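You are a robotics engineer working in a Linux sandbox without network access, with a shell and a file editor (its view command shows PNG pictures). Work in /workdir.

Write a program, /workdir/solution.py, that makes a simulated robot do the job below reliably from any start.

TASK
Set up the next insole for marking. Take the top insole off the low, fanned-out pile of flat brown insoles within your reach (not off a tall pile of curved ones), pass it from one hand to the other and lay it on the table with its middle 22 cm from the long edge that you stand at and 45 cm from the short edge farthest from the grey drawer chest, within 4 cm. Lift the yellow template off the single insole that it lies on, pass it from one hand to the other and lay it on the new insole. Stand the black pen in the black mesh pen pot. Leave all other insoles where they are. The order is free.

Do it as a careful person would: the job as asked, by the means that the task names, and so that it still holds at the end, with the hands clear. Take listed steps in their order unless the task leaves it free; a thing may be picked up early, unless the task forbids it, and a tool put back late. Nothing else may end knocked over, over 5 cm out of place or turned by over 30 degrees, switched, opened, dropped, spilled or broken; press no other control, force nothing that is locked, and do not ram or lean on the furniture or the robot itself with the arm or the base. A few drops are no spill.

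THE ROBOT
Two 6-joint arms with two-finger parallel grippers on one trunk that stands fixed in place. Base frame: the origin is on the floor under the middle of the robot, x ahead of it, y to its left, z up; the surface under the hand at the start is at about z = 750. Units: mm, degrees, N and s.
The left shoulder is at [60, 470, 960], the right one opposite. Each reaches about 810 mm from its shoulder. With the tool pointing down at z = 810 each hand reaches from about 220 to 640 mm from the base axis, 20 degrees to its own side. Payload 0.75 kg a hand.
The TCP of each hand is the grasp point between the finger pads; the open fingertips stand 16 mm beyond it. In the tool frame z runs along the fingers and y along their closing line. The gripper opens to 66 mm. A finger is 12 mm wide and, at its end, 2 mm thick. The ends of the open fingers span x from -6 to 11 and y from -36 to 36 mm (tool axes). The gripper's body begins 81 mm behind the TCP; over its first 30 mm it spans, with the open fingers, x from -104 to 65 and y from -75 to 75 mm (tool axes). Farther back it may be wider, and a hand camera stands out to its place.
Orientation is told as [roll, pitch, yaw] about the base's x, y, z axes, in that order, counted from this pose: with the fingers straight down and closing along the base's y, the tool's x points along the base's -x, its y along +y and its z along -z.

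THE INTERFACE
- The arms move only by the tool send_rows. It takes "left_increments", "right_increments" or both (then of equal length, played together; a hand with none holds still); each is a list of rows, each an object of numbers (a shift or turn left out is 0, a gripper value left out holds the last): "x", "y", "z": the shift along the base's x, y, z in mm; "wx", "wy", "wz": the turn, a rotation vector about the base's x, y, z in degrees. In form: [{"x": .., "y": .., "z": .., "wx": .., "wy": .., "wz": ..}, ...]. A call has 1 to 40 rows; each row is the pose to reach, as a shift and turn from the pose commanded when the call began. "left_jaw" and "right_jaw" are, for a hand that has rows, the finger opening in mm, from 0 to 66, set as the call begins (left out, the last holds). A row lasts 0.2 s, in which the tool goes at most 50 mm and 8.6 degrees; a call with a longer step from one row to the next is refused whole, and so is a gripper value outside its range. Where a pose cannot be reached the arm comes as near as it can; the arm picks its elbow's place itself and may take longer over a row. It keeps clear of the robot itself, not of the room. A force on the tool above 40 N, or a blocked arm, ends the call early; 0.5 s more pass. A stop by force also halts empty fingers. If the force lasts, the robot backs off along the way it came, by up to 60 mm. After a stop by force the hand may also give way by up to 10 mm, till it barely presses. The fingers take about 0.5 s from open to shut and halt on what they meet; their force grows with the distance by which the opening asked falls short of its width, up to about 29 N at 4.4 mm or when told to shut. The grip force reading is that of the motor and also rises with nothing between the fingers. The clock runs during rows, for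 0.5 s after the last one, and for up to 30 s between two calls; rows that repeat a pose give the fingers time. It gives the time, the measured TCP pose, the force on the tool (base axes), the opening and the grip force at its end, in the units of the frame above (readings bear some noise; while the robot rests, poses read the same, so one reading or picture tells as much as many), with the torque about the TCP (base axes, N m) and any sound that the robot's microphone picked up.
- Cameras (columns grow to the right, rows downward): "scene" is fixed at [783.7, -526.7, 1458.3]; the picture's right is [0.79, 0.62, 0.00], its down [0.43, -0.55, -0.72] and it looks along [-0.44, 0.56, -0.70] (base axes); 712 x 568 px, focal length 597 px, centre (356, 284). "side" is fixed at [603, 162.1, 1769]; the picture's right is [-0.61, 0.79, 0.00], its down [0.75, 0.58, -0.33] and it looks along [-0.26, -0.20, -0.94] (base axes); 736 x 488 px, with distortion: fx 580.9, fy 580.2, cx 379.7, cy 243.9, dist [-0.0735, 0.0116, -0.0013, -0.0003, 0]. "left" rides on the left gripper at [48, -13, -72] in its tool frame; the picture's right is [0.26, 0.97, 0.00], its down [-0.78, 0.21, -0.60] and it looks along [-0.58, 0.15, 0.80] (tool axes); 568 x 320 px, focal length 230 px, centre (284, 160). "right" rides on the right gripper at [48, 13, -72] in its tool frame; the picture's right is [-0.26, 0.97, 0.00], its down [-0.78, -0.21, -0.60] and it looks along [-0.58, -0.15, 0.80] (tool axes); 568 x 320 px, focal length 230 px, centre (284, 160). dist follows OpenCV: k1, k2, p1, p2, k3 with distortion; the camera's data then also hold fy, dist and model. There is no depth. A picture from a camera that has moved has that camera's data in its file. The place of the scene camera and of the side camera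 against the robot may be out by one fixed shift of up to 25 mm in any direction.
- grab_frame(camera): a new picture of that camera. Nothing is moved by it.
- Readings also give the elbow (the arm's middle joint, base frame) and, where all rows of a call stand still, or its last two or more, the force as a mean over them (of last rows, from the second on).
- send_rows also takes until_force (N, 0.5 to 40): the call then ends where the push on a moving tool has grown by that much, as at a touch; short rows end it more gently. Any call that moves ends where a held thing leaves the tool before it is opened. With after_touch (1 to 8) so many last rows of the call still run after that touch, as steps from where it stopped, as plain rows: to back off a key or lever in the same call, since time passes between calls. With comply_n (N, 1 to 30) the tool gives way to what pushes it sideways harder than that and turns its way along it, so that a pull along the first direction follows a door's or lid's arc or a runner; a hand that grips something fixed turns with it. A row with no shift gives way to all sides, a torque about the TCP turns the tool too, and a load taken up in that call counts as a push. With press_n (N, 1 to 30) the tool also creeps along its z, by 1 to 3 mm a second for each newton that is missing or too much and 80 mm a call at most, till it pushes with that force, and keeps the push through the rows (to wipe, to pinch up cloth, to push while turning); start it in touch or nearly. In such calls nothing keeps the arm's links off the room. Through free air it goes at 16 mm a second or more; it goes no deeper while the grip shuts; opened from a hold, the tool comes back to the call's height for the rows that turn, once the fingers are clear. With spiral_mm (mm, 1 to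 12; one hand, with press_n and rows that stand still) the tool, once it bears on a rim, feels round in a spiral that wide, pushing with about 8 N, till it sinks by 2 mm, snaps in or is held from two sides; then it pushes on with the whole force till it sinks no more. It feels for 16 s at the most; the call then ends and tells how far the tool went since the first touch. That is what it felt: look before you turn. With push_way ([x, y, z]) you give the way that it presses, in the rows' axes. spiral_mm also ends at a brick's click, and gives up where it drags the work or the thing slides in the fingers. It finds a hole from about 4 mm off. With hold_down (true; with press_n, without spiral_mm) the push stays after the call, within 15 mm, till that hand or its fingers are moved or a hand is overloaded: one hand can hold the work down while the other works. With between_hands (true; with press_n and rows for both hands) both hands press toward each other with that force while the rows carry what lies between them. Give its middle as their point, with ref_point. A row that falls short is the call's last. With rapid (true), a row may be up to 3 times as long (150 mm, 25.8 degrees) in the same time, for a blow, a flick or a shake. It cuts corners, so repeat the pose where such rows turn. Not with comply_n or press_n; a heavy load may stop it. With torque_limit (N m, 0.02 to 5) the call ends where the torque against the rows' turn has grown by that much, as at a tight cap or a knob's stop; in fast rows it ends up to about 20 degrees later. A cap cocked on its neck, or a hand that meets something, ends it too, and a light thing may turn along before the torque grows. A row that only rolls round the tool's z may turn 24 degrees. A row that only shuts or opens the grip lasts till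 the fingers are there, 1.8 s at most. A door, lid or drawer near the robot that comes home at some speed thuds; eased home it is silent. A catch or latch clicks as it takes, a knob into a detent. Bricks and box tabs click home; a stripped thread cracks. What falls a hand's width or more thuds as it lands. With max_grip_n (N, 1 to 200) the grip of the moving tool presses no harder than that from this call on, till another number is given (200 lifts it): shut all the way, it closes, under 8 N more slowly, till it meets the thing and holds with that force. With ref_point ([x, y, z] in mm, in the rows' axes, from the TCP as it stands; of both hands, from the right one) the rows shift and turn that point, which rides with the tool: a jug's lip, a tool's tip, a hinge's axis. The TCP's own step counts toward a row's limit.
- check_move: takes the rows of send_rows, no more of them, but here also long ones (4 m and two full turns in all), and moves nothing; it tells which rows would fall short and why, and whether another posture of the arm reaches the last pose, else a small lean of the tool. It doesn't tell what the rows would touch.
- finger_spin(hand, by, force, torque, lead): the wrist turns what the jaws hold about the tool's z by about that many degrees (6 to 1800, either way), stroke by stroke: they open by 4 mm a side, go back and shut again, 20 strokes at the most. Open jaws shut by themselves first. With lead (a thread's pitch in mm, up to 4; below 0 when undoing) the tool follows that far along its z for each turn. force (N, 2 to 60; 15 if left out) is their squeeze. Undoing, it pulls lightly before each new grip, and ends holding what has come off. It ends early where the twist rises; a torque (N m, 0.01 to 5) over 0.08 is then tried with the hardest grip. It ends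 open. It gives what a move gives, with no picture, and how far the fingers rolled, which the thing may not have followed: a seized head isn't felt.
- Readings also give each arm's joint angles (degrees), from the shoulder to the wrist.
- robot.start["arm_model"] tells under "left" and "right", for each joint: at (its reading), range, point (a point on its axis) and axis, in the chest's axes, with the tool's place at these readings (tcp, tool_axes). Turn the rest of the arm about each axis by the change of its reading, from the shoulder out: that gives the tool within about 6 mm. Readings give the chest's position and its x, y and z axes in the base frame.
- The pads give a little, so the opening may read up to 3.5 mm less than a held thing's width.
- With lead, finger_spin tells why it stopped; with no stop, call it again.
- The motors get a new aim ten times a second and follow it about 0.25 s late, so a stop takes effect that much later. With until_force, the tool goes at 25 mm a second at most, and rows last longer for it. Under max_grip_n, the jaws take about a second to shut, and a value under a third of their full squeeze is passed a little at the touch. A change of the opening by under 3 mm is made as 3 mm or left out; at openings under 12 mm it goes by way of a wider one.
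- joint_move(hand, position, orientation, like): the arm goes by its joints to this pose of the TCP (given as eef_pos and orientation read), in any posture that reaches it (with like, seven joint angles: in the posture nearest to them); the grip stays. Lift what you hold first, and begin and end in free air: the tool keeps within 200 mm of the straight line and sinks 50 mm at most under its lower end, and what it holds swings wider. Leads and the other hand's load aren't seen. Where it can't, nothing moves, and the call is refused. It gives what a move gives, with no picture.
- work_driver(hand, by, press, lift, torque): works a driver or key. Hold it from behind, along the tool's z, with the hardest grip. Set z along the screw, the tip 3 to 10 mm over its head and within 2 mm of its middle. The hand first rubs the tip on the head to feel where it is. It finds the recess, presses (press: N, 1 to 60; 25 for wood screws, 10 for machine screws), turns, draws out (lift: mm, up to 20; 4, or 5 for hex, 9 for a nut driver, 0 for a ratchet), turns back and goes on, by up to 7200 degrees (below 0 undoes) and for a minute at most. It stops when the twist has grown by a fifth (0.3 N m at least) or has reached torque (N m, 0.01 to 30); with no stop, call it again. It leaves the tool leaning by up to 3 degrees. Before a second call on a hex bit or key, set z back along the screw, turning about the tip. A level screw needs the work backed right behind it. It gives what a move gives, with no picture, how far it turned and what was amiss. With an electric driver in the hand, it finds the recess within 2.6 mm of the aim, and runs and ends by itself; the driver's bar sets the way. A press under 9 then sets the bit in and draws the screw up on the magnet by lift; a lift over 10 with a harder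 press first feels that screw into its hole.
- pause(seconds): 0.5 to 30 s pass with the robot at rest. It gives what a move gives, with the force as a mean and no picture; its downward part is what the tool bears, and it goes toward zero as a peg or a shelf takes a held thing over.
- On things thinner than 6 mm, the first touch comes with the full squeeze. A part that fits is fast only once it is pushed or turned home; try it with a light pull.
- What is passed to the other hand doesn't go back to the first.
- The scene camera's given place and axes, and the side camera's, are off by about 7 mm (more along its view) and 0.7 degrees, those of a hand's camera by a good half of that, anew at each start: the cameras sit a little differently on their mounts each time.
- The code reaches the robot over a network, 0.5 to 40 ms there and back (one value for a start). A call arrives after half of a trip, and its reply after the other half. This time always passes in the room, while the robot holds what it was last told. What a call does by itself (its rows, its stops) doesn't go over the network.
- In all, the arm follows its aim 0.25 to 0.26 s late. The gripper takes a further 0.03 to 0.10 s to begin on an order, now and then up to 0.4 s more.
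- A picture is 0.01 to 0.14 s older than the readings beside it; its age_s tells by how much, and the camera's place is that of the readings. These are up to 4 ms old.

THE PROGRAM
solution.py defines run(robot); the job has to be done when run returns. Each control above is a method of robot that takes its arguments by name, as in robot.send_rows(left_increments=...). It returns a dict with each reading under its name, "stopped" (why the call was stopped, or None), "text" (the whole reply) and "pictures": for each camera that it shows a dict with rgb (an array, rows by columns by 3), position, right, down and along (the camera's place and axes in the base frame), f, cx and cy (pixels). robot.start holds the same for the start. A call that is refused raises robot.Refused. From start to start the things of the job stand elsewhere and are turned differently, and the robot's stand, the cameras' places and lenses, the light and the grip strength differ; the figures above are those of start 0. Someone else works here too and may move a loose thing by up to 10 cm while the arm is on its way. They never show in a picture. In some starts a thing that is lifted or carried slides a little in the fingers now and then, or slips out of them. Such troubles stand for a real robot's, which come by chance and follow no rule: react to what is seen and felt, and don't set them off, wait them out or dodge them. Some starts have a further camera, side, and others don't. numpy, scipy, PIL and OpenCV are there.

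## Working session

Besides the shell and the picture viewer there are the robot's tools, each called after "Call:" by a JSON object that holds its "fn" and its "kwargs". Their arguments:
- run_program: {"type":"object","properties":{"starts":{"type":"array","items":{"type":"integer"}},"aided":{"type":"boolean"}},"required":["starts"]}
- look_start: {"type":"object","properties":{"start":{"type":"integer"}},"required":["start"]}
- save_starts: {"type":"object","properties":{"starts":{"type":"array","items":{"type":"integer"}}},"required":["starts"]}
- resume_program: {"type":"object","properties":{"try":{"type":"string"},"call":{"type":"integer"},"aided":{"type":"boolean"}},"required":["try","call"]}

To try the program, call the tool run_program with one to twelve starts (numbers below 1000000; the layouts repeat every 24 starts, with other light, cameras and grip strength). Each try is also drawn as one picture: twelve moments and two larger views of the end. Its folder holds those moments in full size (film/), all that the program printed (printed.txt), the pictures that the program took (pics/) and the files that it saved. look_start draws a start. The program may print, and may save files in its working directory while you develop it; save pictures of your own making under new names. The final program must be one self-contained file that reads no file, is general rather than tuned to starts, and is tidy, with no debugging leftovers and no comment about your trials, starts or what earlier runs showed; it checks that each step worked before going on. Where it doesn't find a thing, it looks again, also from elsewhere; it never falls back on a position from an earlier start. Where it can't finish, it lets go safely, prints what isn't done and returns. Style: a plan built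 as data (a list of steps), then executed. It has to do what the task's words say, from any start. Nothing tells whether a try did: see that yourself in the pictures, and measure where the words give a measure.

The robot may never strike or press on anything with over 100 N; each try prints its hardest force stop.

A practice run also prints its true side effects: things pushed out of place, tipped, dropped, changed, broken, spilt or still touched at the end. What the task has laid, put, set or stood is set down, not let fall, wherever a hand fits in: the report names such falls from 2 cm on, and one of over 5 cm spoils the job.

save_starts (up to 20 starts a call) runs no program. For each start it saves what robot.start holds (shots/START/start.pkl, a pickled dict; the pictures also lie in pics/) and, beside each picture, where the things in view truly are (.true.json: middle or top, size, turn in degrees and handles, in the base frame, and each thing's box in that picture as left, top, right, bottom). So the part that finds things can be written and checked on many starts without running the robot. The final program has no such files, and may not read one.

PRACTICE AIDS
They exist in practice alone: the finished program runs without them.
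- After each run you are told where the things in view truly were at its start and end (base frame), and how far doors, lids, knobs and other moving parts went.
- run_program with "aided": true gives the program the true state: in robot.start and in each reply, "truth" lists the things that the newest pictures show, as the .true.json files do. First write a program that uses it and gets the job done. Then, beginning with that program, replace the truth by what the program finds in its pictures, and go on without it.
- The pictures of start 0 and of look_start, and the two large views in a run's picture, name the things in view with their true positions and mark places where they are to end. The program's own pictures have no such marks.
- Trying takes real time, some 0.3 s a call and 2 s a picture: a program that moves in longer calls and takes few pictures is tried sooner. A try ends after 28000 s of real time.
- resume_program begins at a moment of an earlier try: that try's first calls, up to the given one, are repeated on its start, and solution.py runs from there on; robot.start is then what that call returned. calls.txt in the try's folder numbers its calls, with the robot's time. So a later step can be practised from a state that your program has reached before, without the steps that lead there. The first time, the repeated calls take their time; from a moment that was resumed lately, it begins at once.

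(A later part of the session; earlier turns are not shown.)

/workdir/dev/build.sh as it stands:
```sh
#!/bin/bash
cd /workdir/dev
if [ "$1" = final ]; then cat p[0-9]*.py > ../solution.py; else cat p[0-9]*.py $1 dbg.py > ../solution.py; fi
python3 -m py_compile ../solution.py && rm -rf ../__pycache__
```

Call:
{"fn": "run_program", "kwargs": {"starts": [1200,1202,1204,1206,1208,1210,1212,1214,1216,1218,1220,1222]}}

```text
start 1200: the program ran to its end; ended at 241 s after 161 calls; force stops 0; side effects: none; picture: runs/031_start1200/film.png
truly, at the start (base frame, mm): right insole middle [410.0, 261.0, 796.0], turned 0.0 degrees; table marking spot top [500.0, -20.0, 750.0], turned -90.0 degrees; left marking template middle [315.0, 125.0, 759.0], turned -5.0 degrees; pen middle [324.0, -92.0, 755.0], turned -63.0 degrees; pen pot middle [584.0, -209.0, 799.0], turned -66.0 degrees; left insole middle [351.0, 147.0, 755.0], turned -3.0 degrees; left insole middle [410.0, 264.0, 790.0], turned 0.0 degrees; left insole middle [410.0, 269.0, 784.0], turned 0.0 degrees; left insole middle [410.0, 276.0, 778.0], turned 0.0 degrees; left insole middle [410.0, 283.0, 773.0], turned 0.0 degrees; left insole middle [410.0, 290.0, 767.0], turned 0.0 degrees; left insole middle [410.0, 297.0, 761.0], turned 0.0 degrees; left insole middle [410.0, 304.0, 756.0], turned 0.0 degrees
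truly, at the end (base frame, mm): right insole middle [476.0, -47.0, 756.0], turned 12.0 degrees; table marking spot top [500.0, -20.0, 750.0], turned -90.0 degrees; left marking template middle [483.0, -43.0, 761.0], turned 11.0 degrees; pen middle [591.0, -211.0, 815.0], turned -6.0 degrees; pen pot middle [584.0, -209.0, 799.0], turned -66.0 degrees; left insole middle [350.0, 141.0, 755.0], turned -2.0 degrees; left insole middle [410.0, 266.0, 790.0], turned -1.0 degrees; left insole middle [410.0, 270.0, 784.0], turned 0.0 degrees; left insole middle [410.0, 276.0, 779.0], turned 0.0 degrees; left insole middle [410.0, 283.0, 773.0], turned 0.0 degrees; left insole middle [410.0, 290.0, 767.0], turned 0.0 degrees; left insole middle [410.0, 297.0, 761.0], turned 0.0 degrees; left insole middle [410.0, 304.0, 756.0], turned 0.0 degrees; wedge insole middle [687.0, 12.0, 812.0], turned -102.0 degrees; wedge insole middle [676.0, 18.0, 790.0], turned -100.0 degrees; wedge insole middle [683.0, 19.0, 797.0], turned -101.0 degrees
All done.

start 1202: the program ran to its end; ended at 246 s after 168 calls; force stops 0; side effects: none; picture: runs/031_start1202/film.png
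truly, at the start (base frame, mm): right insole middle [410.0, 261.0, 796.0], turned 0.0 degrees; table marking spot top [500.0, -20.0, 750.0], turned -90.0 degrees; left marking template middle [315.0, 125.0, 759.0], turned -5.0 degrees; pen middle [324.0, -92.0, 755.0], turned -63.0 degrees; pen pot middle [554.0, -214.0, 799.0], turned -69.0 degrees; left insole middle [351.0, 147.0, 755.0], turned -3.0 degrees; left insole middle [410.0, 264.0, 790.0], turned 0.0 degrees; left insole middle [410.0, 269.0, 784.0], turned 0.0 degrees; left insole middle [410.0, 276.0, 778.0], turned 0.0 degrees; left insole middle [410.0, 283.0, 773.0], turned 0.0 degrees; left insole middle [410.0, 290.0, 767.0], turned 0.0 degrees; left insole middle [410.0, 297.0, 761.0], turned 0.0 degrees; left insole middle [410.0, 304.0, 756.0], turned 0.0 degrees
truly, at the end (base frame, mm): right insole middle [471.0, -52.0, 756.0], turned 8.0 degrees; table marking spot top [500.0, -20.0, 750.0], turned -90.0 degrees; left marking template middle [477.0, -49.0, 761.0], turned 8.0 degrees; pen middle [562.0, -214.0, 815.0], turned -13.0 degrees; pen pot middle [554.0, -214.0, 799.0], turned -69.0 degrees; left insole middle [351.0, 141.0, 755.0], turned 0.0 degrees; left insole middle [410.0, 267.0, 790.0], turned -1.0 degrees; left insole middle [410.0, 270.0, 784.0], turned 0.0 degrees; left insole middle [410.0, 276.0, 779.0], turned 0.0 degrees; left insole middle [410.0, 283.0, 773.0], turned 0.0 degrees; left insole middle [410.0, 290.0, 767.0], turned 0.0 degrees; left insole middle [410.0, 297.0, 761.0], turned 0.0 degrees; left insole middle [410.0, 304.0, 756.0], turned 0.0 degrees; wedge insole middle [676.0, 18.0, 790.0], turned -100.0 degrees; wedge insole middle [687.0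, 12.0, 812.0], turned -102.0 degrees; wedge insole middle [683.0, 19.0, 797.0], turned -101.0 degrees
All done.

start 1204: the program ran to its end; ended at 246 s after 168 calls; force stops 0; side effects: none; picture: runs/031_start1204/film.png
truly, at the start (base frame, mm): right insole middle [510.0, 311.0, 796.0], turned 0.0 degrees; table marking spot top [600.0, 30.0, 750.0], turned -90.0 degrees; left marking template middle [415.0, 175.0, 759.0], turned -5.0 degrees; pen middle [424.0, -42.0, 755.0], turned -63.0 degrees; pen pot middle [622.0, -220.0, 799.0], turned 66.0 degrees; left insole middle [451.0, 197.0, 755.0], turned -3.0 degrees; left insole middle [510.0, 314.0, 790.0], turned 0.0 degrees; left insole middle [510.0, 319.0, 784.0], turned 0.0 degrees; left insole middle [510.0, 326.0, 778.0], turned 0.0 degrees; left insole middle [510.0, 333.0, 773.0], turned 0.0 degrees; left insole middle [510.0, 340.0, 767.0], turned 0.0 degrees; left insole middle [510.0, 347.0, 761.0], turned 0.0 degrees; left insole middle [510.0, 354.0, 756.0], turned 0.0 degrees
truly, at the end (base frame, mm): right insole middle [582.0, 1.0, 756.0], turned 12.0 degrees; table marking spot top [600.0, 30.0, 750.0], turned -90.0 degrees; left marking template middle [585.0, 6.0, 760.0], turned 10.0 degrees; pen middle [630.0, -221.0, 816.0], turned -14.0 degrees; pen pot middle [622.0, -220.0, 799.0], turned 66.0 degrees; left insole middle [451.0, 190.0, 755.0], turned -2.0 degrees; left insole middle [510.0, 316.0, 790.0], turned -1.0 degrees; left insole middle [510.0, 319.0, 784.0], turned 0.0 degrees; left insole middle [510.0, 326.0, 779.0], turned 0.0 degrees; left insole middle [510.0, 333.0, 773.0], turned 0.0 degrees; left insole middle [510.0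, 340.0, 767.0], turned 0.0 degrees; left insole middle [510.0, 347.0, 761.0], turned 0.0 degrees; left insole middle [510.0, 354.0, 756.0], turned 0.0 degrees; wedge insole middle [776.0, 68.0, 790.0], turned -100.0 degrees; wedge insole middle [787.0, 62.0, 812.0], turned -102.0 degrees; paper slip middle [775.0, -60.0, 751.0], its own corners [[738.0, -35.0, 750.0], [738.0, -85.0, 750.0], [812.0, -85.0, 750.0], [812.0, -35.0, 750.0]], 100% lying open
All done.

start 1206: the program ran to its end; ended at 243 s after 166 calls; force stops 0; side effects: none; picture: runs/031_start1206/film.png
truly, at the start (base frame, mm): right insole middle [460.0, 261.0, 796.0], turned 0.0 degrees; table marking spot top [550.0, -20.0, 750.0], turned -90.0 degrees; left marking template middle [365.0, 125.0, 759.0], turned -5.0 degrees; pen middle [374.0, -92.0, 755.0], turned -63.0 degrees; pen pot middle [566.0, -165.0, 799.0], turned -8.0 degrees; left insole middle [401.0, 147.0, 755.0], turned -3.0 degrees; left insole middle [460.0, 264.0, 790.0], turned 0.0 degrees; left insole middle [460.0, 269.0, 784.0], turned 0.0 degrees; left insole middle [460.0, 276.0, 778.0], turned 0.0 degrees; left insole middle [460.0, 283.0, 773.0], turned 0.0 degrees; left insole middle [460.0, 290.0, 767.0], turned 0.0 degrees; left insole middle [460.0, 297.0, 761.0], turned 0.0 degrees; left insole middle [460.0, 304.0, 756.0], turned 0.0 degrees
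truly, at the end (base frame, mm): right insole middle [508.0, -43.0, 756.0], turned 10.0 degrees; table marking spot top [550.0, -20.0, 750.0], turned -90.0 degrees; left marking template middle [509.0, -39.0, 760.0], turned 9.0 degrees; pen middle [574.0, -169.0, 816.0], turned 1.0 degrees; pen pot middle [566.0, -165.0, 799.0], turned -8.0 degrees; left insole middle [400.0, 141.0, 755.0], turned -2.0 degrees; left insole middle [460.0, 266.0, 790.0], turned 0.0 degrees; left insole middle [460.0, 270.0, 784.0], turned 0.0 degrees; left insole middle [460.0, 277.0, 779.0], turned 0.0 degrees; left insole middle [460.0, 284.0, 773.0], turned 0.0 degrees; left insole middle [460.0, 290.0, 767.0], turned 0.0 degrees; left insole middle [460.0, 297.0, 761.0], turned 0.0 degrees; left insole middle [460.0, 304.0, 756.0], turned 0.0 degrees; wedge insole middle [726.0, 18.0, 790.0], turned -100.0 degrees; wedge insole middle [737.0, 12.0, 812.0], turned -102.0 degrees; wedge insole middle [733.0, 19.0, 797.0], turned -101.0 degrees
All done.

start 1208: the program ran to its end; ended at 244 s after 161 calls; force stops 0; side effects: none; picture: runs/031_start1208/film.png
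truly, at the start (base frame, mm): right insole middle [410.0, 211.0, 796.0], turned 0.0 degrees; table marking spot top [500.0, -70.0, 750.0], turned -90.0 degrees; left marking template middle [315.0, 75.0, 759.0], turned -5.0 degrees; pen middle [324.0, -142.0, 755.0], turned -63.0 degrees; pen pot middle [590.0, -311.0, 799.0], turned 10.0 degrees; left insole middle [351.0, 97.0, 755.0], turned -3.0 degrees; left insole middle [410.0, 214.0, 790.0], turned 0.0 degrees; left insole middle [410.0, 219.0, 784.0], turned 0.0 degrees; left insole middle [410.0, 226.0, 778.0], turned 0.0 degrees; left insole middle [410.0, 233.0, 773.0], turned 0.0 degrees; left insole middle [410.0, 240.0, 767.0], turned 0.0 degrees; left insole middle [410.0, 247.0, 761.0], turned 0.0 degrees; left insole middle [410.0, 254.0, 756.0], turned 0.0 degrees; wedge insole middle [687.0, -38.0, 812.0], turned -102.0 degrees; wedge insole middle [700.0, -41.0, 835.0], turned -103.0 degrees; wedge insole middle [694.0, -36.0, 820.0], turned -101.0 degrees
truly, at the end (base frame, mm): right insole middle [470.0, -112.0, 756.0], turned 10.0 degrees; table marking spot top [500.0, -70.0, 750.0], turned -90.0 degrees; left marking template middle [476.0, -106.0, 761.0], turned 8.0 degrees; pen middle [598.0, -312.0, 815.0], turned -24.0 degrees; pen pot middle [590.0, -311.0, 799.0], turned 10.0 degrees; left insole middle [350.0, 92.0, 755.0], turned -1.0 degrees; left insole middle [410.0, 217.0, 790.0], turned -1.0 degrees; left insole middle [410.0, 219.0, 784.0], turned 0.0 degrees; left insole middle [410.0, 226.0, 779.0], turned 0.0 degrees; left insole middle [410.0, 233.0, 773.0], turned 0.0 degrees; left insole middle [410.0, 240.0, 767.0], turned 0.0 degrees; left insole middle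 [410.0, 247.0, 761.0], turned 0.0 degrees; left insole middle [410.0, 254.0, 756.0], turned 0.0 degrees; wedge insole middle [687.0, -38.0, 812.0], turned -102.0 degrees; wedge insole middle [676.0, -32.0, 790.0], turned -100.0 degrees; wedge insole middle [683.0, -31.0, 797.0], turned -101.0 degrees
All done.

start 1210: the program ran to its end; ended at 239 s after 161 calls; force stops 0; side effects: none; picture: runs/031_start1210/film.png
truly, at the start (base frame, mm): right insole middle [460.0, 211.0, 796.0], turned 0.0 degrees; table marking spot top [550.0, -70.0, 750.0], turned -90.0 degrees; left marking template middle [365.0, 75.0, 759.0], turned -5.0 degrees; pen middle [374.0, -142.0, 755.0], turned -63.0 degrees; pen pot middle [454.0, -283.0, 799.0], turned -150.0 degrees; left insole middle [401.0, 97.0, 755.0], turned -3.0 degrees; left insole middle [460.0, 214.0, 790.0], turned 0.0 degrees; left insole middle [460.0, 219.0, 784.0], turned 0.0 degrees; left insole middle [460.0, 226.0, 778.0], turned 0.0 degrees; left insole middle [460.0, 233.0, 773.0], turned 0.0 degrees; left insole middle [460.0, 240.0, 767.0], turned 0.0 degrees; left insole middle [460.0, 247.0, 761.0], turned 0.0 degrees; left insole middle [460.0, 254.0, 756.0], turned 0.0 degrees
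truly, at the end (base frame, mm): right insole middle [518.0, -92.0, 756.0], turned 9.0 degrees; table marking spot top [550.0, -70.0, 750.0], turned -90.0 degrees; left marking template middle [523.0, -87.0, 761.0], turned 8.0 degrees; pen middle [462.0, -281.0, 816.0], turned -5.0 degrees; pen pot middle [454.0, -283.0, 799.0], turned -150.0 degrees; left insole middle [401.0, 90.0, 755.0], turned -2.0 degrees; left insole middle [460.0, 216.0, 790.0], turned 0.0 degrees; left insole middle [460.0, 220.0, 784.0], turned 0.0 degrees; left insole middle [460.0, 226.0, 779.0], turned 0.0 degrees; wedge insole middle [726.0, -32.0, 790.0], turned -100.0 degrees; left insole middle [460.0, 233.0, 773.0], turned 0.0 degrees; wedge insole middle [737.0, -38.0, 812.0], turned -102.0 degrees; left insole middle [460.0, 240.0, 767.0], turned 0.0 degrees; left insole middle [460.0, 247.0, 761.0], turned 0.0 degrees; left insole middle [460.0, 254.0, 756.0], turned 0.0 degrees; wedge insole middle [733.0, -31.0, 797.0], turned -101.0 degrees
All done.

start 1212: the program ran to its end; ended at 237 s after 160 calls; force stops 0; side effects: none; picture: runs/031_start1212/film.png
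truly, at the start (base frame, mm): right insole middle [510.0, 211.0, 796.0], turned 0.0 degrees; table marking spot top [600.0, -70.0, 750.0], turned -90.0 degrees; left marking template middle [415.0, 75.0, 759.0], turned -5.0 degrees; pen middle [424.0, -142.0, 755.0], turned -63.0 degrees; pen pot middle [680.0, -278.0, 799.0], turned 41.0 degrees; left insole middle [451.0, 97.0, 755.0], turned -3.0 degrees; left insole middle [510.0, 214.0, 790.0], turned 0.0 degrees; left insole middle [510.0, 219.0, 784.0], turned 0.0 degrees; left insole middle [510.0, 226.0, 778.0], turned 0.0 degrees; left insole middle [510.0, 233.0, 773.0], turned 0.0 degrees; left insole middle [510.0, 240.0, 767.0], turned 0.0 degrees; left insole middle [510.0, 247.0, 761.0], turned 0.0 degrees; left insole middle [510.0, 254.0, 756.0], turned 0.0 degrees
truly, at the end (base frame, mm): right insole middle [564.0, -105.0, 756.0], turned 11.0 degrees; table marking spot top [600.0, -70.0, 750.0], turned -90.0 degrees; left marking template middle [567.0, -103.0, 760.0], turned 10.0 degrees; pen middle [688.0, -274.0, 816.0], turned 6.0 degrees; pen pot middle [680.0, -278.0, 799.0], turned 41.0 degrees; left insole middle [451.0, 90.0, 755.0], turned -2.0 degrees; wedge insole middle [776.0, -32.0, 790.0], turned -100.0 degrees; wedge insole middle [787.0, -38.0, 812.0], turned -102.0 degrees; left insole middle [509.0, 217.0, 790.0], turned -1.0 degrees; left insole middle [510.0, 220.0, 784.0], turned 0.0 degrees; wedge insole middle [783.0, -31.0, 797.0], turned -101.0 degrees; left insole middle [510.0, 227.0, 779.0], turned 0.0 degrees; left insole middle [510.0, 233.0, 773.0], turned 0.0 degrees; left insole middle [510.0, 240.0, 767.0], turned 0.0 degrees; wedge insole middle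 [772.0, -21.0, 774.0], turned -98.0 degrees; paper slip middle [775.0, -160.0, 751.0], its own corners [[738.0, -135.0, 750.0], [738.0, -185.0, 750.0], [812.0, -185.0, 750.0], [812.0, -135.0, 750.0]], 100% lying open
All done.

start 1214: the program ran to its end; ended at 254 s after 167 calls; force stops 0; side effects: none; picture: runs/031_start1214/film.png
truly, at the start (base frame, mm): right insole middle [560.0, 261.0, 796.0], turned 0.0 degrees; table marking spot top [650.0, -20.0, 750.0], turned -90.0 degrees; left marking template middle [465.0, 125.0, 759.0], turned -5.0 degrees; pen middle [474.0, -92.0, 755.0], turned -63.0 degrees; pen pot middle [597.0, -224.0, 799.0], turned -122.0 degrees
truly, at the end (base frame, mm): right insole middle [619.0, -47.0, 756.0], turned 12.0 degrees; table marking spot top [650.0, -20.0, 750.0], turned -90.0 degrees; left marking template middle [625.0, -41.0, 761.0], turned 10.0 degrees; pen middle [605.0, -224.0, 816.0], turned -10.0 degrees; pen pot middle [597.0, -224.0, 799.0], turned -122.0 degrees; left insole middle [500.0, 140.0, 755.0], turned -2.0 degrees; left insole middle [560.0, 267.0, 790.0], turned -1.0 degrees; wedge insole middle [826.0, 18.0, 790.0], turned -100.0 degrees; wedge insole middle [837.0, 12.0, 812.0], turned -102.0 degrees; left insole middle [560.0, 269.0, 784.0], turned 0.0 degrees; paper slip middle [825.0, -110.0, 751.0], its own corners [[788.0, -85.0, 750.0], [788.0, -135.0, 750.0], [862.0, -135.0, 750.0], [862.0, -85.0, 750.0]], 100% lying open; left insole middle [560.0, 276.0, 779.0], turned 0.0 degrees; wedge insole middle [833.0, 19.0, 797.0], turned -101.0 degrees; wedge insole middle [822.0, 29.0, 774.0], turned -98.0 degrees; left insole middle [560.0, 283.0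, 773.0], turned 0.0 degrees; left insole middle [560.0, 290.0, 767.0], turned 0.0 degrees
All done.

start 1216: the program ran to its end; ended at 237 s after 159 calls; force stops 0; side effects: none; picture: runs/031_start1216/film.png
truly, at the start (base frame, mm): right insole middle [460.0, 261.0, 796.0], turned 0.0 degrees; table marking spot top [550.0, -20.0, 750.0], turned -90.0 degrees; left marking template middle [365.0, 125.0, 759.0], turned -5.0 degrees; pen middle [374.0, -92.0, 755.0], turned -63.0 degrees; pen pot middle [537.0, -261.0, 799.0], turned 174.0 degrees; left insole middle [401.0, 147.0, 755.0], turned -3.0 degrees; left insole middle [460.0, 264.0, 790.0], turned 0.0 degrees; left insole middle [460.0, 269.0, 784.0], turned 0.0 degrees; left insole middle [460.0, 276.0, 778.0], turned 0.0 degrees; left insole middle [460.0, 283.0, 773.0], turned 0.0 degrees; left insole middle [460.0, 290.0, 767.0], turned 0.0 degrees; left insole middle [460.0, 297.0, 761.0], turned 0.0 degrees; left insole middle [460.0, 304.0, 756.0], turned 0.0 degrees
truly, at the end (base frame, mm): right insole middle [530.0, -36.0, 756.0], turned 9.0 degrees; table marking spot top [550.0, -20.0, 750.0], turned -90.0 degrees; left marking template middle [537.0, -30.0, 761.0], turned 9.0 degrees; pen middle [544.0, -262.0, 815.0], turned -10.0 degrees; pen pot middle [537.0, -261.0, 799.0], turned 174.0 degrees; left insole middle [401.0, 140.0, 755.0], turned -1.0 degrees; left insole middle [460.0, 267.0, 790.0], turned 0.0 degrees; left insole middle [460.0, 270.0, 784.0], turned 0.0 degrees; left insole middle [460.0, 277.0, 779.0], turned 0.0 degrees; left insole middle [460.0, 284.0, 773.0], turned 0.0 degrees; left insole middle [460.0, 290.0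, 767.0], turned 0.0 degrees; left insole middle [460.0, 297.0, 761.0], turned 0.0 degrees; left insole middle [460.0, 304.0, 756.0], turned 0.0 degrees; wedge insole middle [726.0, 18.0, 790.0], turned -100.0 degrees; wedge insole middle [737.0, 12.0, 812.0], turned -102.0 degrees; wedge insole middle [733.0, 19.0, 797.0], turned -101.0 degrees
All done.

start 1218: the program ran to its end; ended at 244 s after 166 calls; force stops 0; side effects: none; picture: runs/031_start1218/film.png
truly, at the start (base frame, mm): right insole middle [560.0, 261.0, 796.0], turned 0.0 degrees; table marking spot top [650.0, -20.0, 750.0], turned -90.0 degrees; left marking template middle [465.0, 125.0, 759.0], turned -5.0 degrees; pen middle [474.0, -92.0, 755.0], turned -63.0 degrees; pen pot middle [752.0, -224.0, 799.0], turned 128.0 degrees; left insole middle [501.0, 147.0, 755.0], turned -3.0 degrees; left insole middle [560.0, 264.0, 790.0], turned 0.0 degrees; left insole middle [560.0, 269.0, 784.0], turned 0.0 degrees; left insole middle [560.0, 276.0, 778.0], turned 0.0 degrees; left insole middle [560.0, 283.0, 773.0], turned 0.0 degrees; left insole middle [560.0, 290.0, 767.0], turned 0.0 degrees; left insole middle [560.0, 297.0, 761.0], turned 0.0 degrees; left insole middle [560.0, 304.0, 756.0], turned 0.0 degrees
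truly, at the end (base frame, mm): right insole middle [605.0, -49.0, 756.0], turned 11.0 degrees; table marking spot top [650.0, -20.0, 750.0], turned -90.0 degrees; left marking template middle [607.0, -47.0, 760.0], turned 10.0 degrees; pen middle [759.0, -228.0, 815.0], turned -19.0 degrees; pen pot middle [752.0, -224.0, 799.0], turned 128.0 degrees; left insole middle [502.0, 140.0, 755.0], turned -1.0 degrees; left insole middle [560.0, 267.0, 790.0], turned -1.0 degrees; left insole middle [560.0, 270.0, 784.0], turned 0.0 degrees; left insole middle [560.0, 277.0, 779.0], turned 0.0 degrees; left insole middle [560.0, 283.0, 773.0], turned 0.0 degrees; left insole middle [560.0, 290.0, 767.0], turned 0.0 degrees; left insole middle [560.0, 297.0, 761.0], turned 0.0 degrees; left insole middle [560.0, 304.0, 756.0], turned 0.0 degrees; wedge insole middle [826.0, 18.0, 790.0], turned -100.0 degrees; paper slip middle [825.0, -110.0, 751.0], its own corners [[788.0, -85.0, 750.0], [788.0, -135.0, 750.0], [862.0, -135.0, 750.0], [862.0, -85.0, 750.0]], 100% lying open; wedge insole middle [837.0, 12.0, 812.0], turned -102.0 degrees
All done.

start 1220: the program ran to its end; ended at 244 s after 164 calls; force stops 0; side effects: none; picture: runs/031_start1220/film.png
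truly, at the start (base frame, mm): right insole middle [410.0, 211.0, 796.0], turned 0.0 degrees; table marking spot top [500.0, -70.0, 750.0], turned -90.0 degrees; left marking template middle [315.0, 75.0, 759.0], turned -5.0 degrees; pen middle [324.0, -142.0, 755.0], turned -63.0 degrees; pen pot middle [445.0, -288.0, 799.0], turned -123.0 degrees; left insole middle [351.0, 97.0, 755.0], turned -3.0 degrees; left insole middle [410.0, 214.0, 790.0], turned 0.0 degrees; left insole middle [410.0, 219.0, 784.0], turned 0.0 degrees; left insole middle [410.0, 226.0, 778.0], turned 0.0 degrees; left insole middle [410.0, 233.0, 773.0], turned 0.0 degrees; left insole middle [410.0, 240.0, 767.0], turned 0.0 degrees; left insole middle [410.0, 247.0, 761.0], turned 0.0 degrees; left insole middle [410.0, 254.0, 756.0], turned 0.0 degrees
truly, at the end (base frame, mm): right insole middle [460.0, -102.0, 756.0], turned 5.0 degrees; table marking spot top [500.0, -70.0, 750.0], turned -90.0 degrees; left marking template middle [461.0, -98.0, 760.0], turned 7.0 degrees; pen middle [453.0, -287.0, 815.0], turned -7.0 degrees; pen pot middle [445.0, -288.0, 799.0], turned -123.0 degrees; left insole middle [351.0, 90.0, 755.0], turned -2.0 degrees; left insole middle [410.0, 216.0, 790.0], turned 0.0 degrees; left insole middle [410.0, 220.0, 784.0], turned 0.0 degrees; left insole middle [410.0, 227.0, 779.0], turned 0.0 degrees; left insole middle [410.0, 234.0, 773.0], turned 0.0 degrees; left insole middle [410.0, 240.0, 767.0], turned 0.0 degrees; left insole middle [410.0, 247.0, 761.0], turned 0.0 degrees; left insole middle [410.0, 254.0, 756.0], turned 0.0 degrees; wedge insole middle [676.0, -32.0, 790.0], turned -100.0 degrees; wedge insole middle [687.0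, -38.0, 812.0], turned -102.0 degrees; wedge insole middle [683.0, -31.0, 797.0], turned -101.0 degrees
All done.

start 1222: the program ran to its end; ended at 534 s after 328 calls; force stops 0; side effects: none; picture: runs/031_start1222/film.png
truly, at the start (base frame, mm): right insole middle [410.0, 261.0, 796.0], turned 0.0 degrees; table marking spot top [500.0, -20.0, 750.0], turned -90.0 degrees; left marking template middle [315.0, 125.0, 759.0], turned -5.0 degrees; pen middle [324.0, -92.0, 755.0], turned -63.0 degrees; pen pot middle [538.0, -237.0, 799.0], turned -45.0 degrees; left insole middle [351.0, 147.0, 755.0], turned -3.0 degrees; left insole middle [410.0, 264.0, 790.0], turned 0.0 degrees; left insole middle [410.0, 269.0, 784.0], turned 0.0 degrees; left insole middle [410.0, 276.0, 778.0], turned 0.0 degrees; left insole middle [410.0, 283.0, 773.0], turned 0.0 degrees; left insole middle [410.0, 290.0, 767.0], turned 0.0 degrees; left insole middle [410.0, 297.0, 761.0], turned 0.0 degrees; left insole middle [410.0, 304.0, 756.0], turned 0.0 degrees; wedge insole middle [687.0, 12.0, 812.0], turned -102.0 degrees; wedge insole middle [700.0, 9.0, 835.0], turned -103.0 degrees; wedge insole middle [694.0, 14.0, 820.0], turned -101.0 degrees
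truly, at the end (base frame, mm): right insole middle [411.0, 284.0, 796.0], turned -3.0 degrees; table marking spot top [500.0, -20.0, 750.0], turned -90.0 degrees; left marking template middle [315.0, 125.0, 759.0], turned -5.0 degrees; pen middle [546.0, -235.0, 816.0], turned -11.0 degrees; pen pot middle [538.0, -237.0, 799.0], turned -45.0 degrees; left insole middle [410.0, 266.0, 790.0], turned 0.0 degrees; left insole middle [410.0, 270.0, 784.0], turned 0.0 degrees; left insole middle [410.0, 277.0, 778.0], turned 0.0 degrees; left insole middle [410.0, 284.0, 773.0], turned 0.0 degrees; left insole middle [410.0, 291.0, 767.0], turned 0.0 degrees; left insole middle [410.0, 298.0, 761.0], turned 0.0 degrees; left insole middle [410.0, 304.0, 756.0], turned 0.0 degrees; left insole middle [351.0, 147.0, 755.0], turned -3.0 degrees
Trying to lay the insole on the marking place: the left hand has not got the insole alone
Trying to lay the insole on the marking place: the left hand has not got the insole alone
Trying to lay the insole on the marking place: the insole is not to be seen
Trying to lay the insole on the marking place: the insole is not to be seen
Trying to lay the insole on the marking place: the left hand has not got the insole alone
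Trying to lay the insole on the marking place: the insole is not to be seen
Not done: lay the insole on the marking place; lay the template on the insole
```

```bash
cp /workdir/solution.py /workdir/dev/final_031.py; cd /workdir/runs/031_start1222 && ls | head; wc -l calls.txt; sed -n 60,100p calls.txt | cut -c1-220; ls pics | head -5; ls pics | wc -l
```

```text
calls.txt
film
film.png
pics
printed.txt
solution.py
328 calls.txt
60 97.3 s grab_frame
61 99.6 s send_rows
62 99.6 s grab_frame
63 99.6 s grab_frame
64 102.6 s send_rows
65 102.6 s grab_frame
66 106.1 s send_rows
67 106.1 s grab_frame
68 107.7 s send_rows
69 107.7 s grab_frame
70 109.7 s send_rows
71 109.7 s grab_frame
72 111.5 s send_rows
73 111.5 s grab_frame
74 113.2 s send_rows
75 113.2 s grab_frame
76 114.8 s send_rows
77 114.8 s grab_frame
78 116.4 s send_rows
79 116.4 s grab_frame
80 118.0 s send_rows
81 119.2 s send_rows
82 120.4 s send_rows
83 121.5 s send_rows
84 122.6 s send_rows
85 123.8 s send_rows
86 123.8 s grab_frame
87 126.5 s send_rows
88 128.7 s send_rows
89 131.0 s send_rows
90 133.1 s send_rows
91 136.1 s send_rows
92 138.6 s send_rows
93 140.2 s send_rows
94 142.5 s send_rows
95 144.7 s send_rows
96 144.7 s grab_frame
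97 148.5 s send_rows
98 148.6 s grab_frame
99 148.6 s grab_frame
100 151.7 s send_rows
000_left.json
000_left.png
000_right.json
000_right.png
000_scene.json
272
```

View /workdir/runs/031_start1222/film.png

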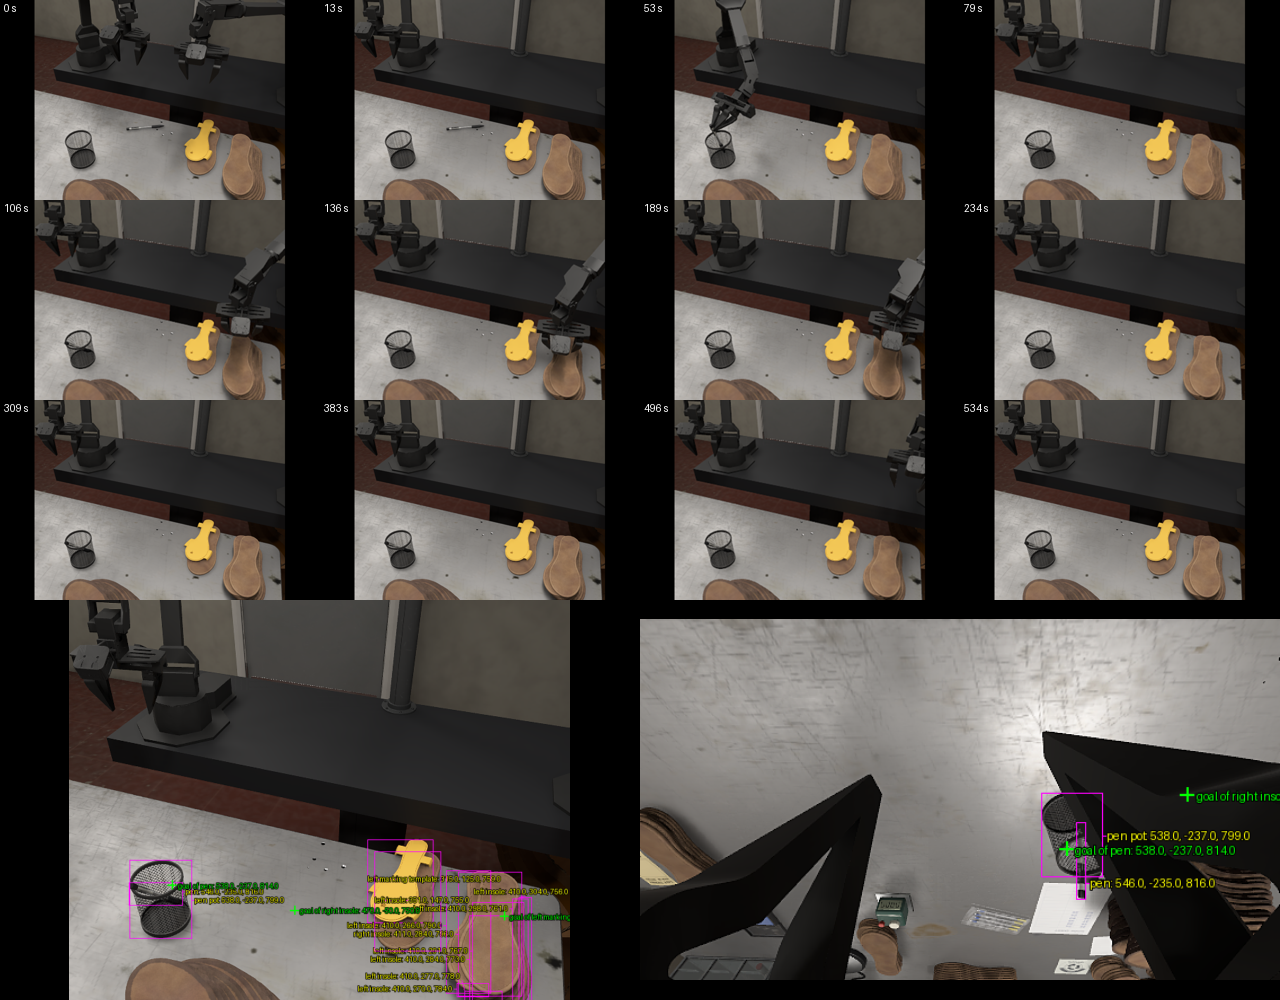

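```bash
cd /workdir/dev && ./build.sh "" && tail -1 ../solution.py | cut -c1-80
```

```text
    finally: pickle.dump((_FITS, _MOVES, _PICS), open("fits.pkl", "wb")); print(
```

Call:
{"fn": "run_program", "kwargs": {"starts": [1222], "aided": true}}

```text
start 1222: the program ran to its end; ended at 497 s after 297 calls; force stops 0; side effects: none; picture: runs/032_start1222/film.png
truly, at the start (base frame, mm): right insole middle [410.0, 261.0, 796.0], turned 0.0 degrees; table marking spot top [500.0, -20.0, 750.0], turned -90.0 degrees; left marking template middle [315.0, 125.0, 759.0], turned -5.0 degrees; pen middle [324.0, -92.0, 755.0], turned -63.0 degrees; pen pot middle [538.0, -237.0, 799.0], turned -45.0 degrees; left insole middle [351.0, 147.0, 755.0], turned -3.0 degrees; left insole middle [410.0, 264.0, 790.0], turned 0.0 degrees; left insole middle [410.0, 269.0, 784.0], turned 0.0 degrees; left insole middle [410.0, 276.0, 778.0], turned 0.0 degrees; left insole middle [410.0, 283.0, 773.0], turned 0.0 degrees; left insole middle [410.0, 290.0, 767.0], turned 0.0 degrees; left insole middle [410.0, 297.0, 761.0], turned 0.0 degrees; left insole middle [410.0, 304.0, 756.0], turned 0.0 degrees; wedge insole middle [687.0, 12.0, 812.0], turned -102.0 degrees; wedge insole middle [700.0, 9.0, 835.0], turned -103.0 degrees; wedge insole middle [694.0, 14.0, 820.0], turned -101.0 degrees
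truly, at the end (base frame, mm): right insole middle [426.0, 321.0, 791.0], turned -35.0 degrees; table marking spot top [500.0, -20.0, 750.0], turned -90.0 degrees; left marking template middle [315.0, 125.0, 759.0], turned -5.0 degrees; pen middle [546.0, -234.0, 816.0], turned -5.0 degrees; pen pot middle [538.0, -237.0, 799.0], turned -44.0 degrees; left insole middle [410.0, 266.0, 790.0], turned 0.0 degrees; left insole middle [410.0, 270.0, 784.0], turned 0.0 degrees; left insole middle [410.0, 277.0, 778.0], turned 0.0 degrees; left insole middle [410.0, 284.0, 773.0], turned 0.0 degrees; left insole middle [410.0, 291.0, 767.0], turned 0.0 degrees; left insole middle [410.0, 298.0, 761.0], turned 0.0 degrees; left insole middle [410.0, 305.0, 756.0], turned 0.0 degrees; left insole middle [351.0, 147.0, 755.0], turned -3.0 degrees
Trying to lay the insole on the marking place: the left hand has not got the insole alone
Trying to lay the insole on the marking place: the left hand has not got the insole alone
Trying to lay the insole on the marking place: the left hand has not got the insole alone
Trying to lay the insole on the marking place: the insole is not to be seen
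Trying to lay the insole on the marking place: the insole is not to be seen
Trying to lay the insole on the marking place: the insole is not to be seen
Not done: lay the insole on the marking place; lay the template on the insole
calls 297 pics 116 t 496.9
```

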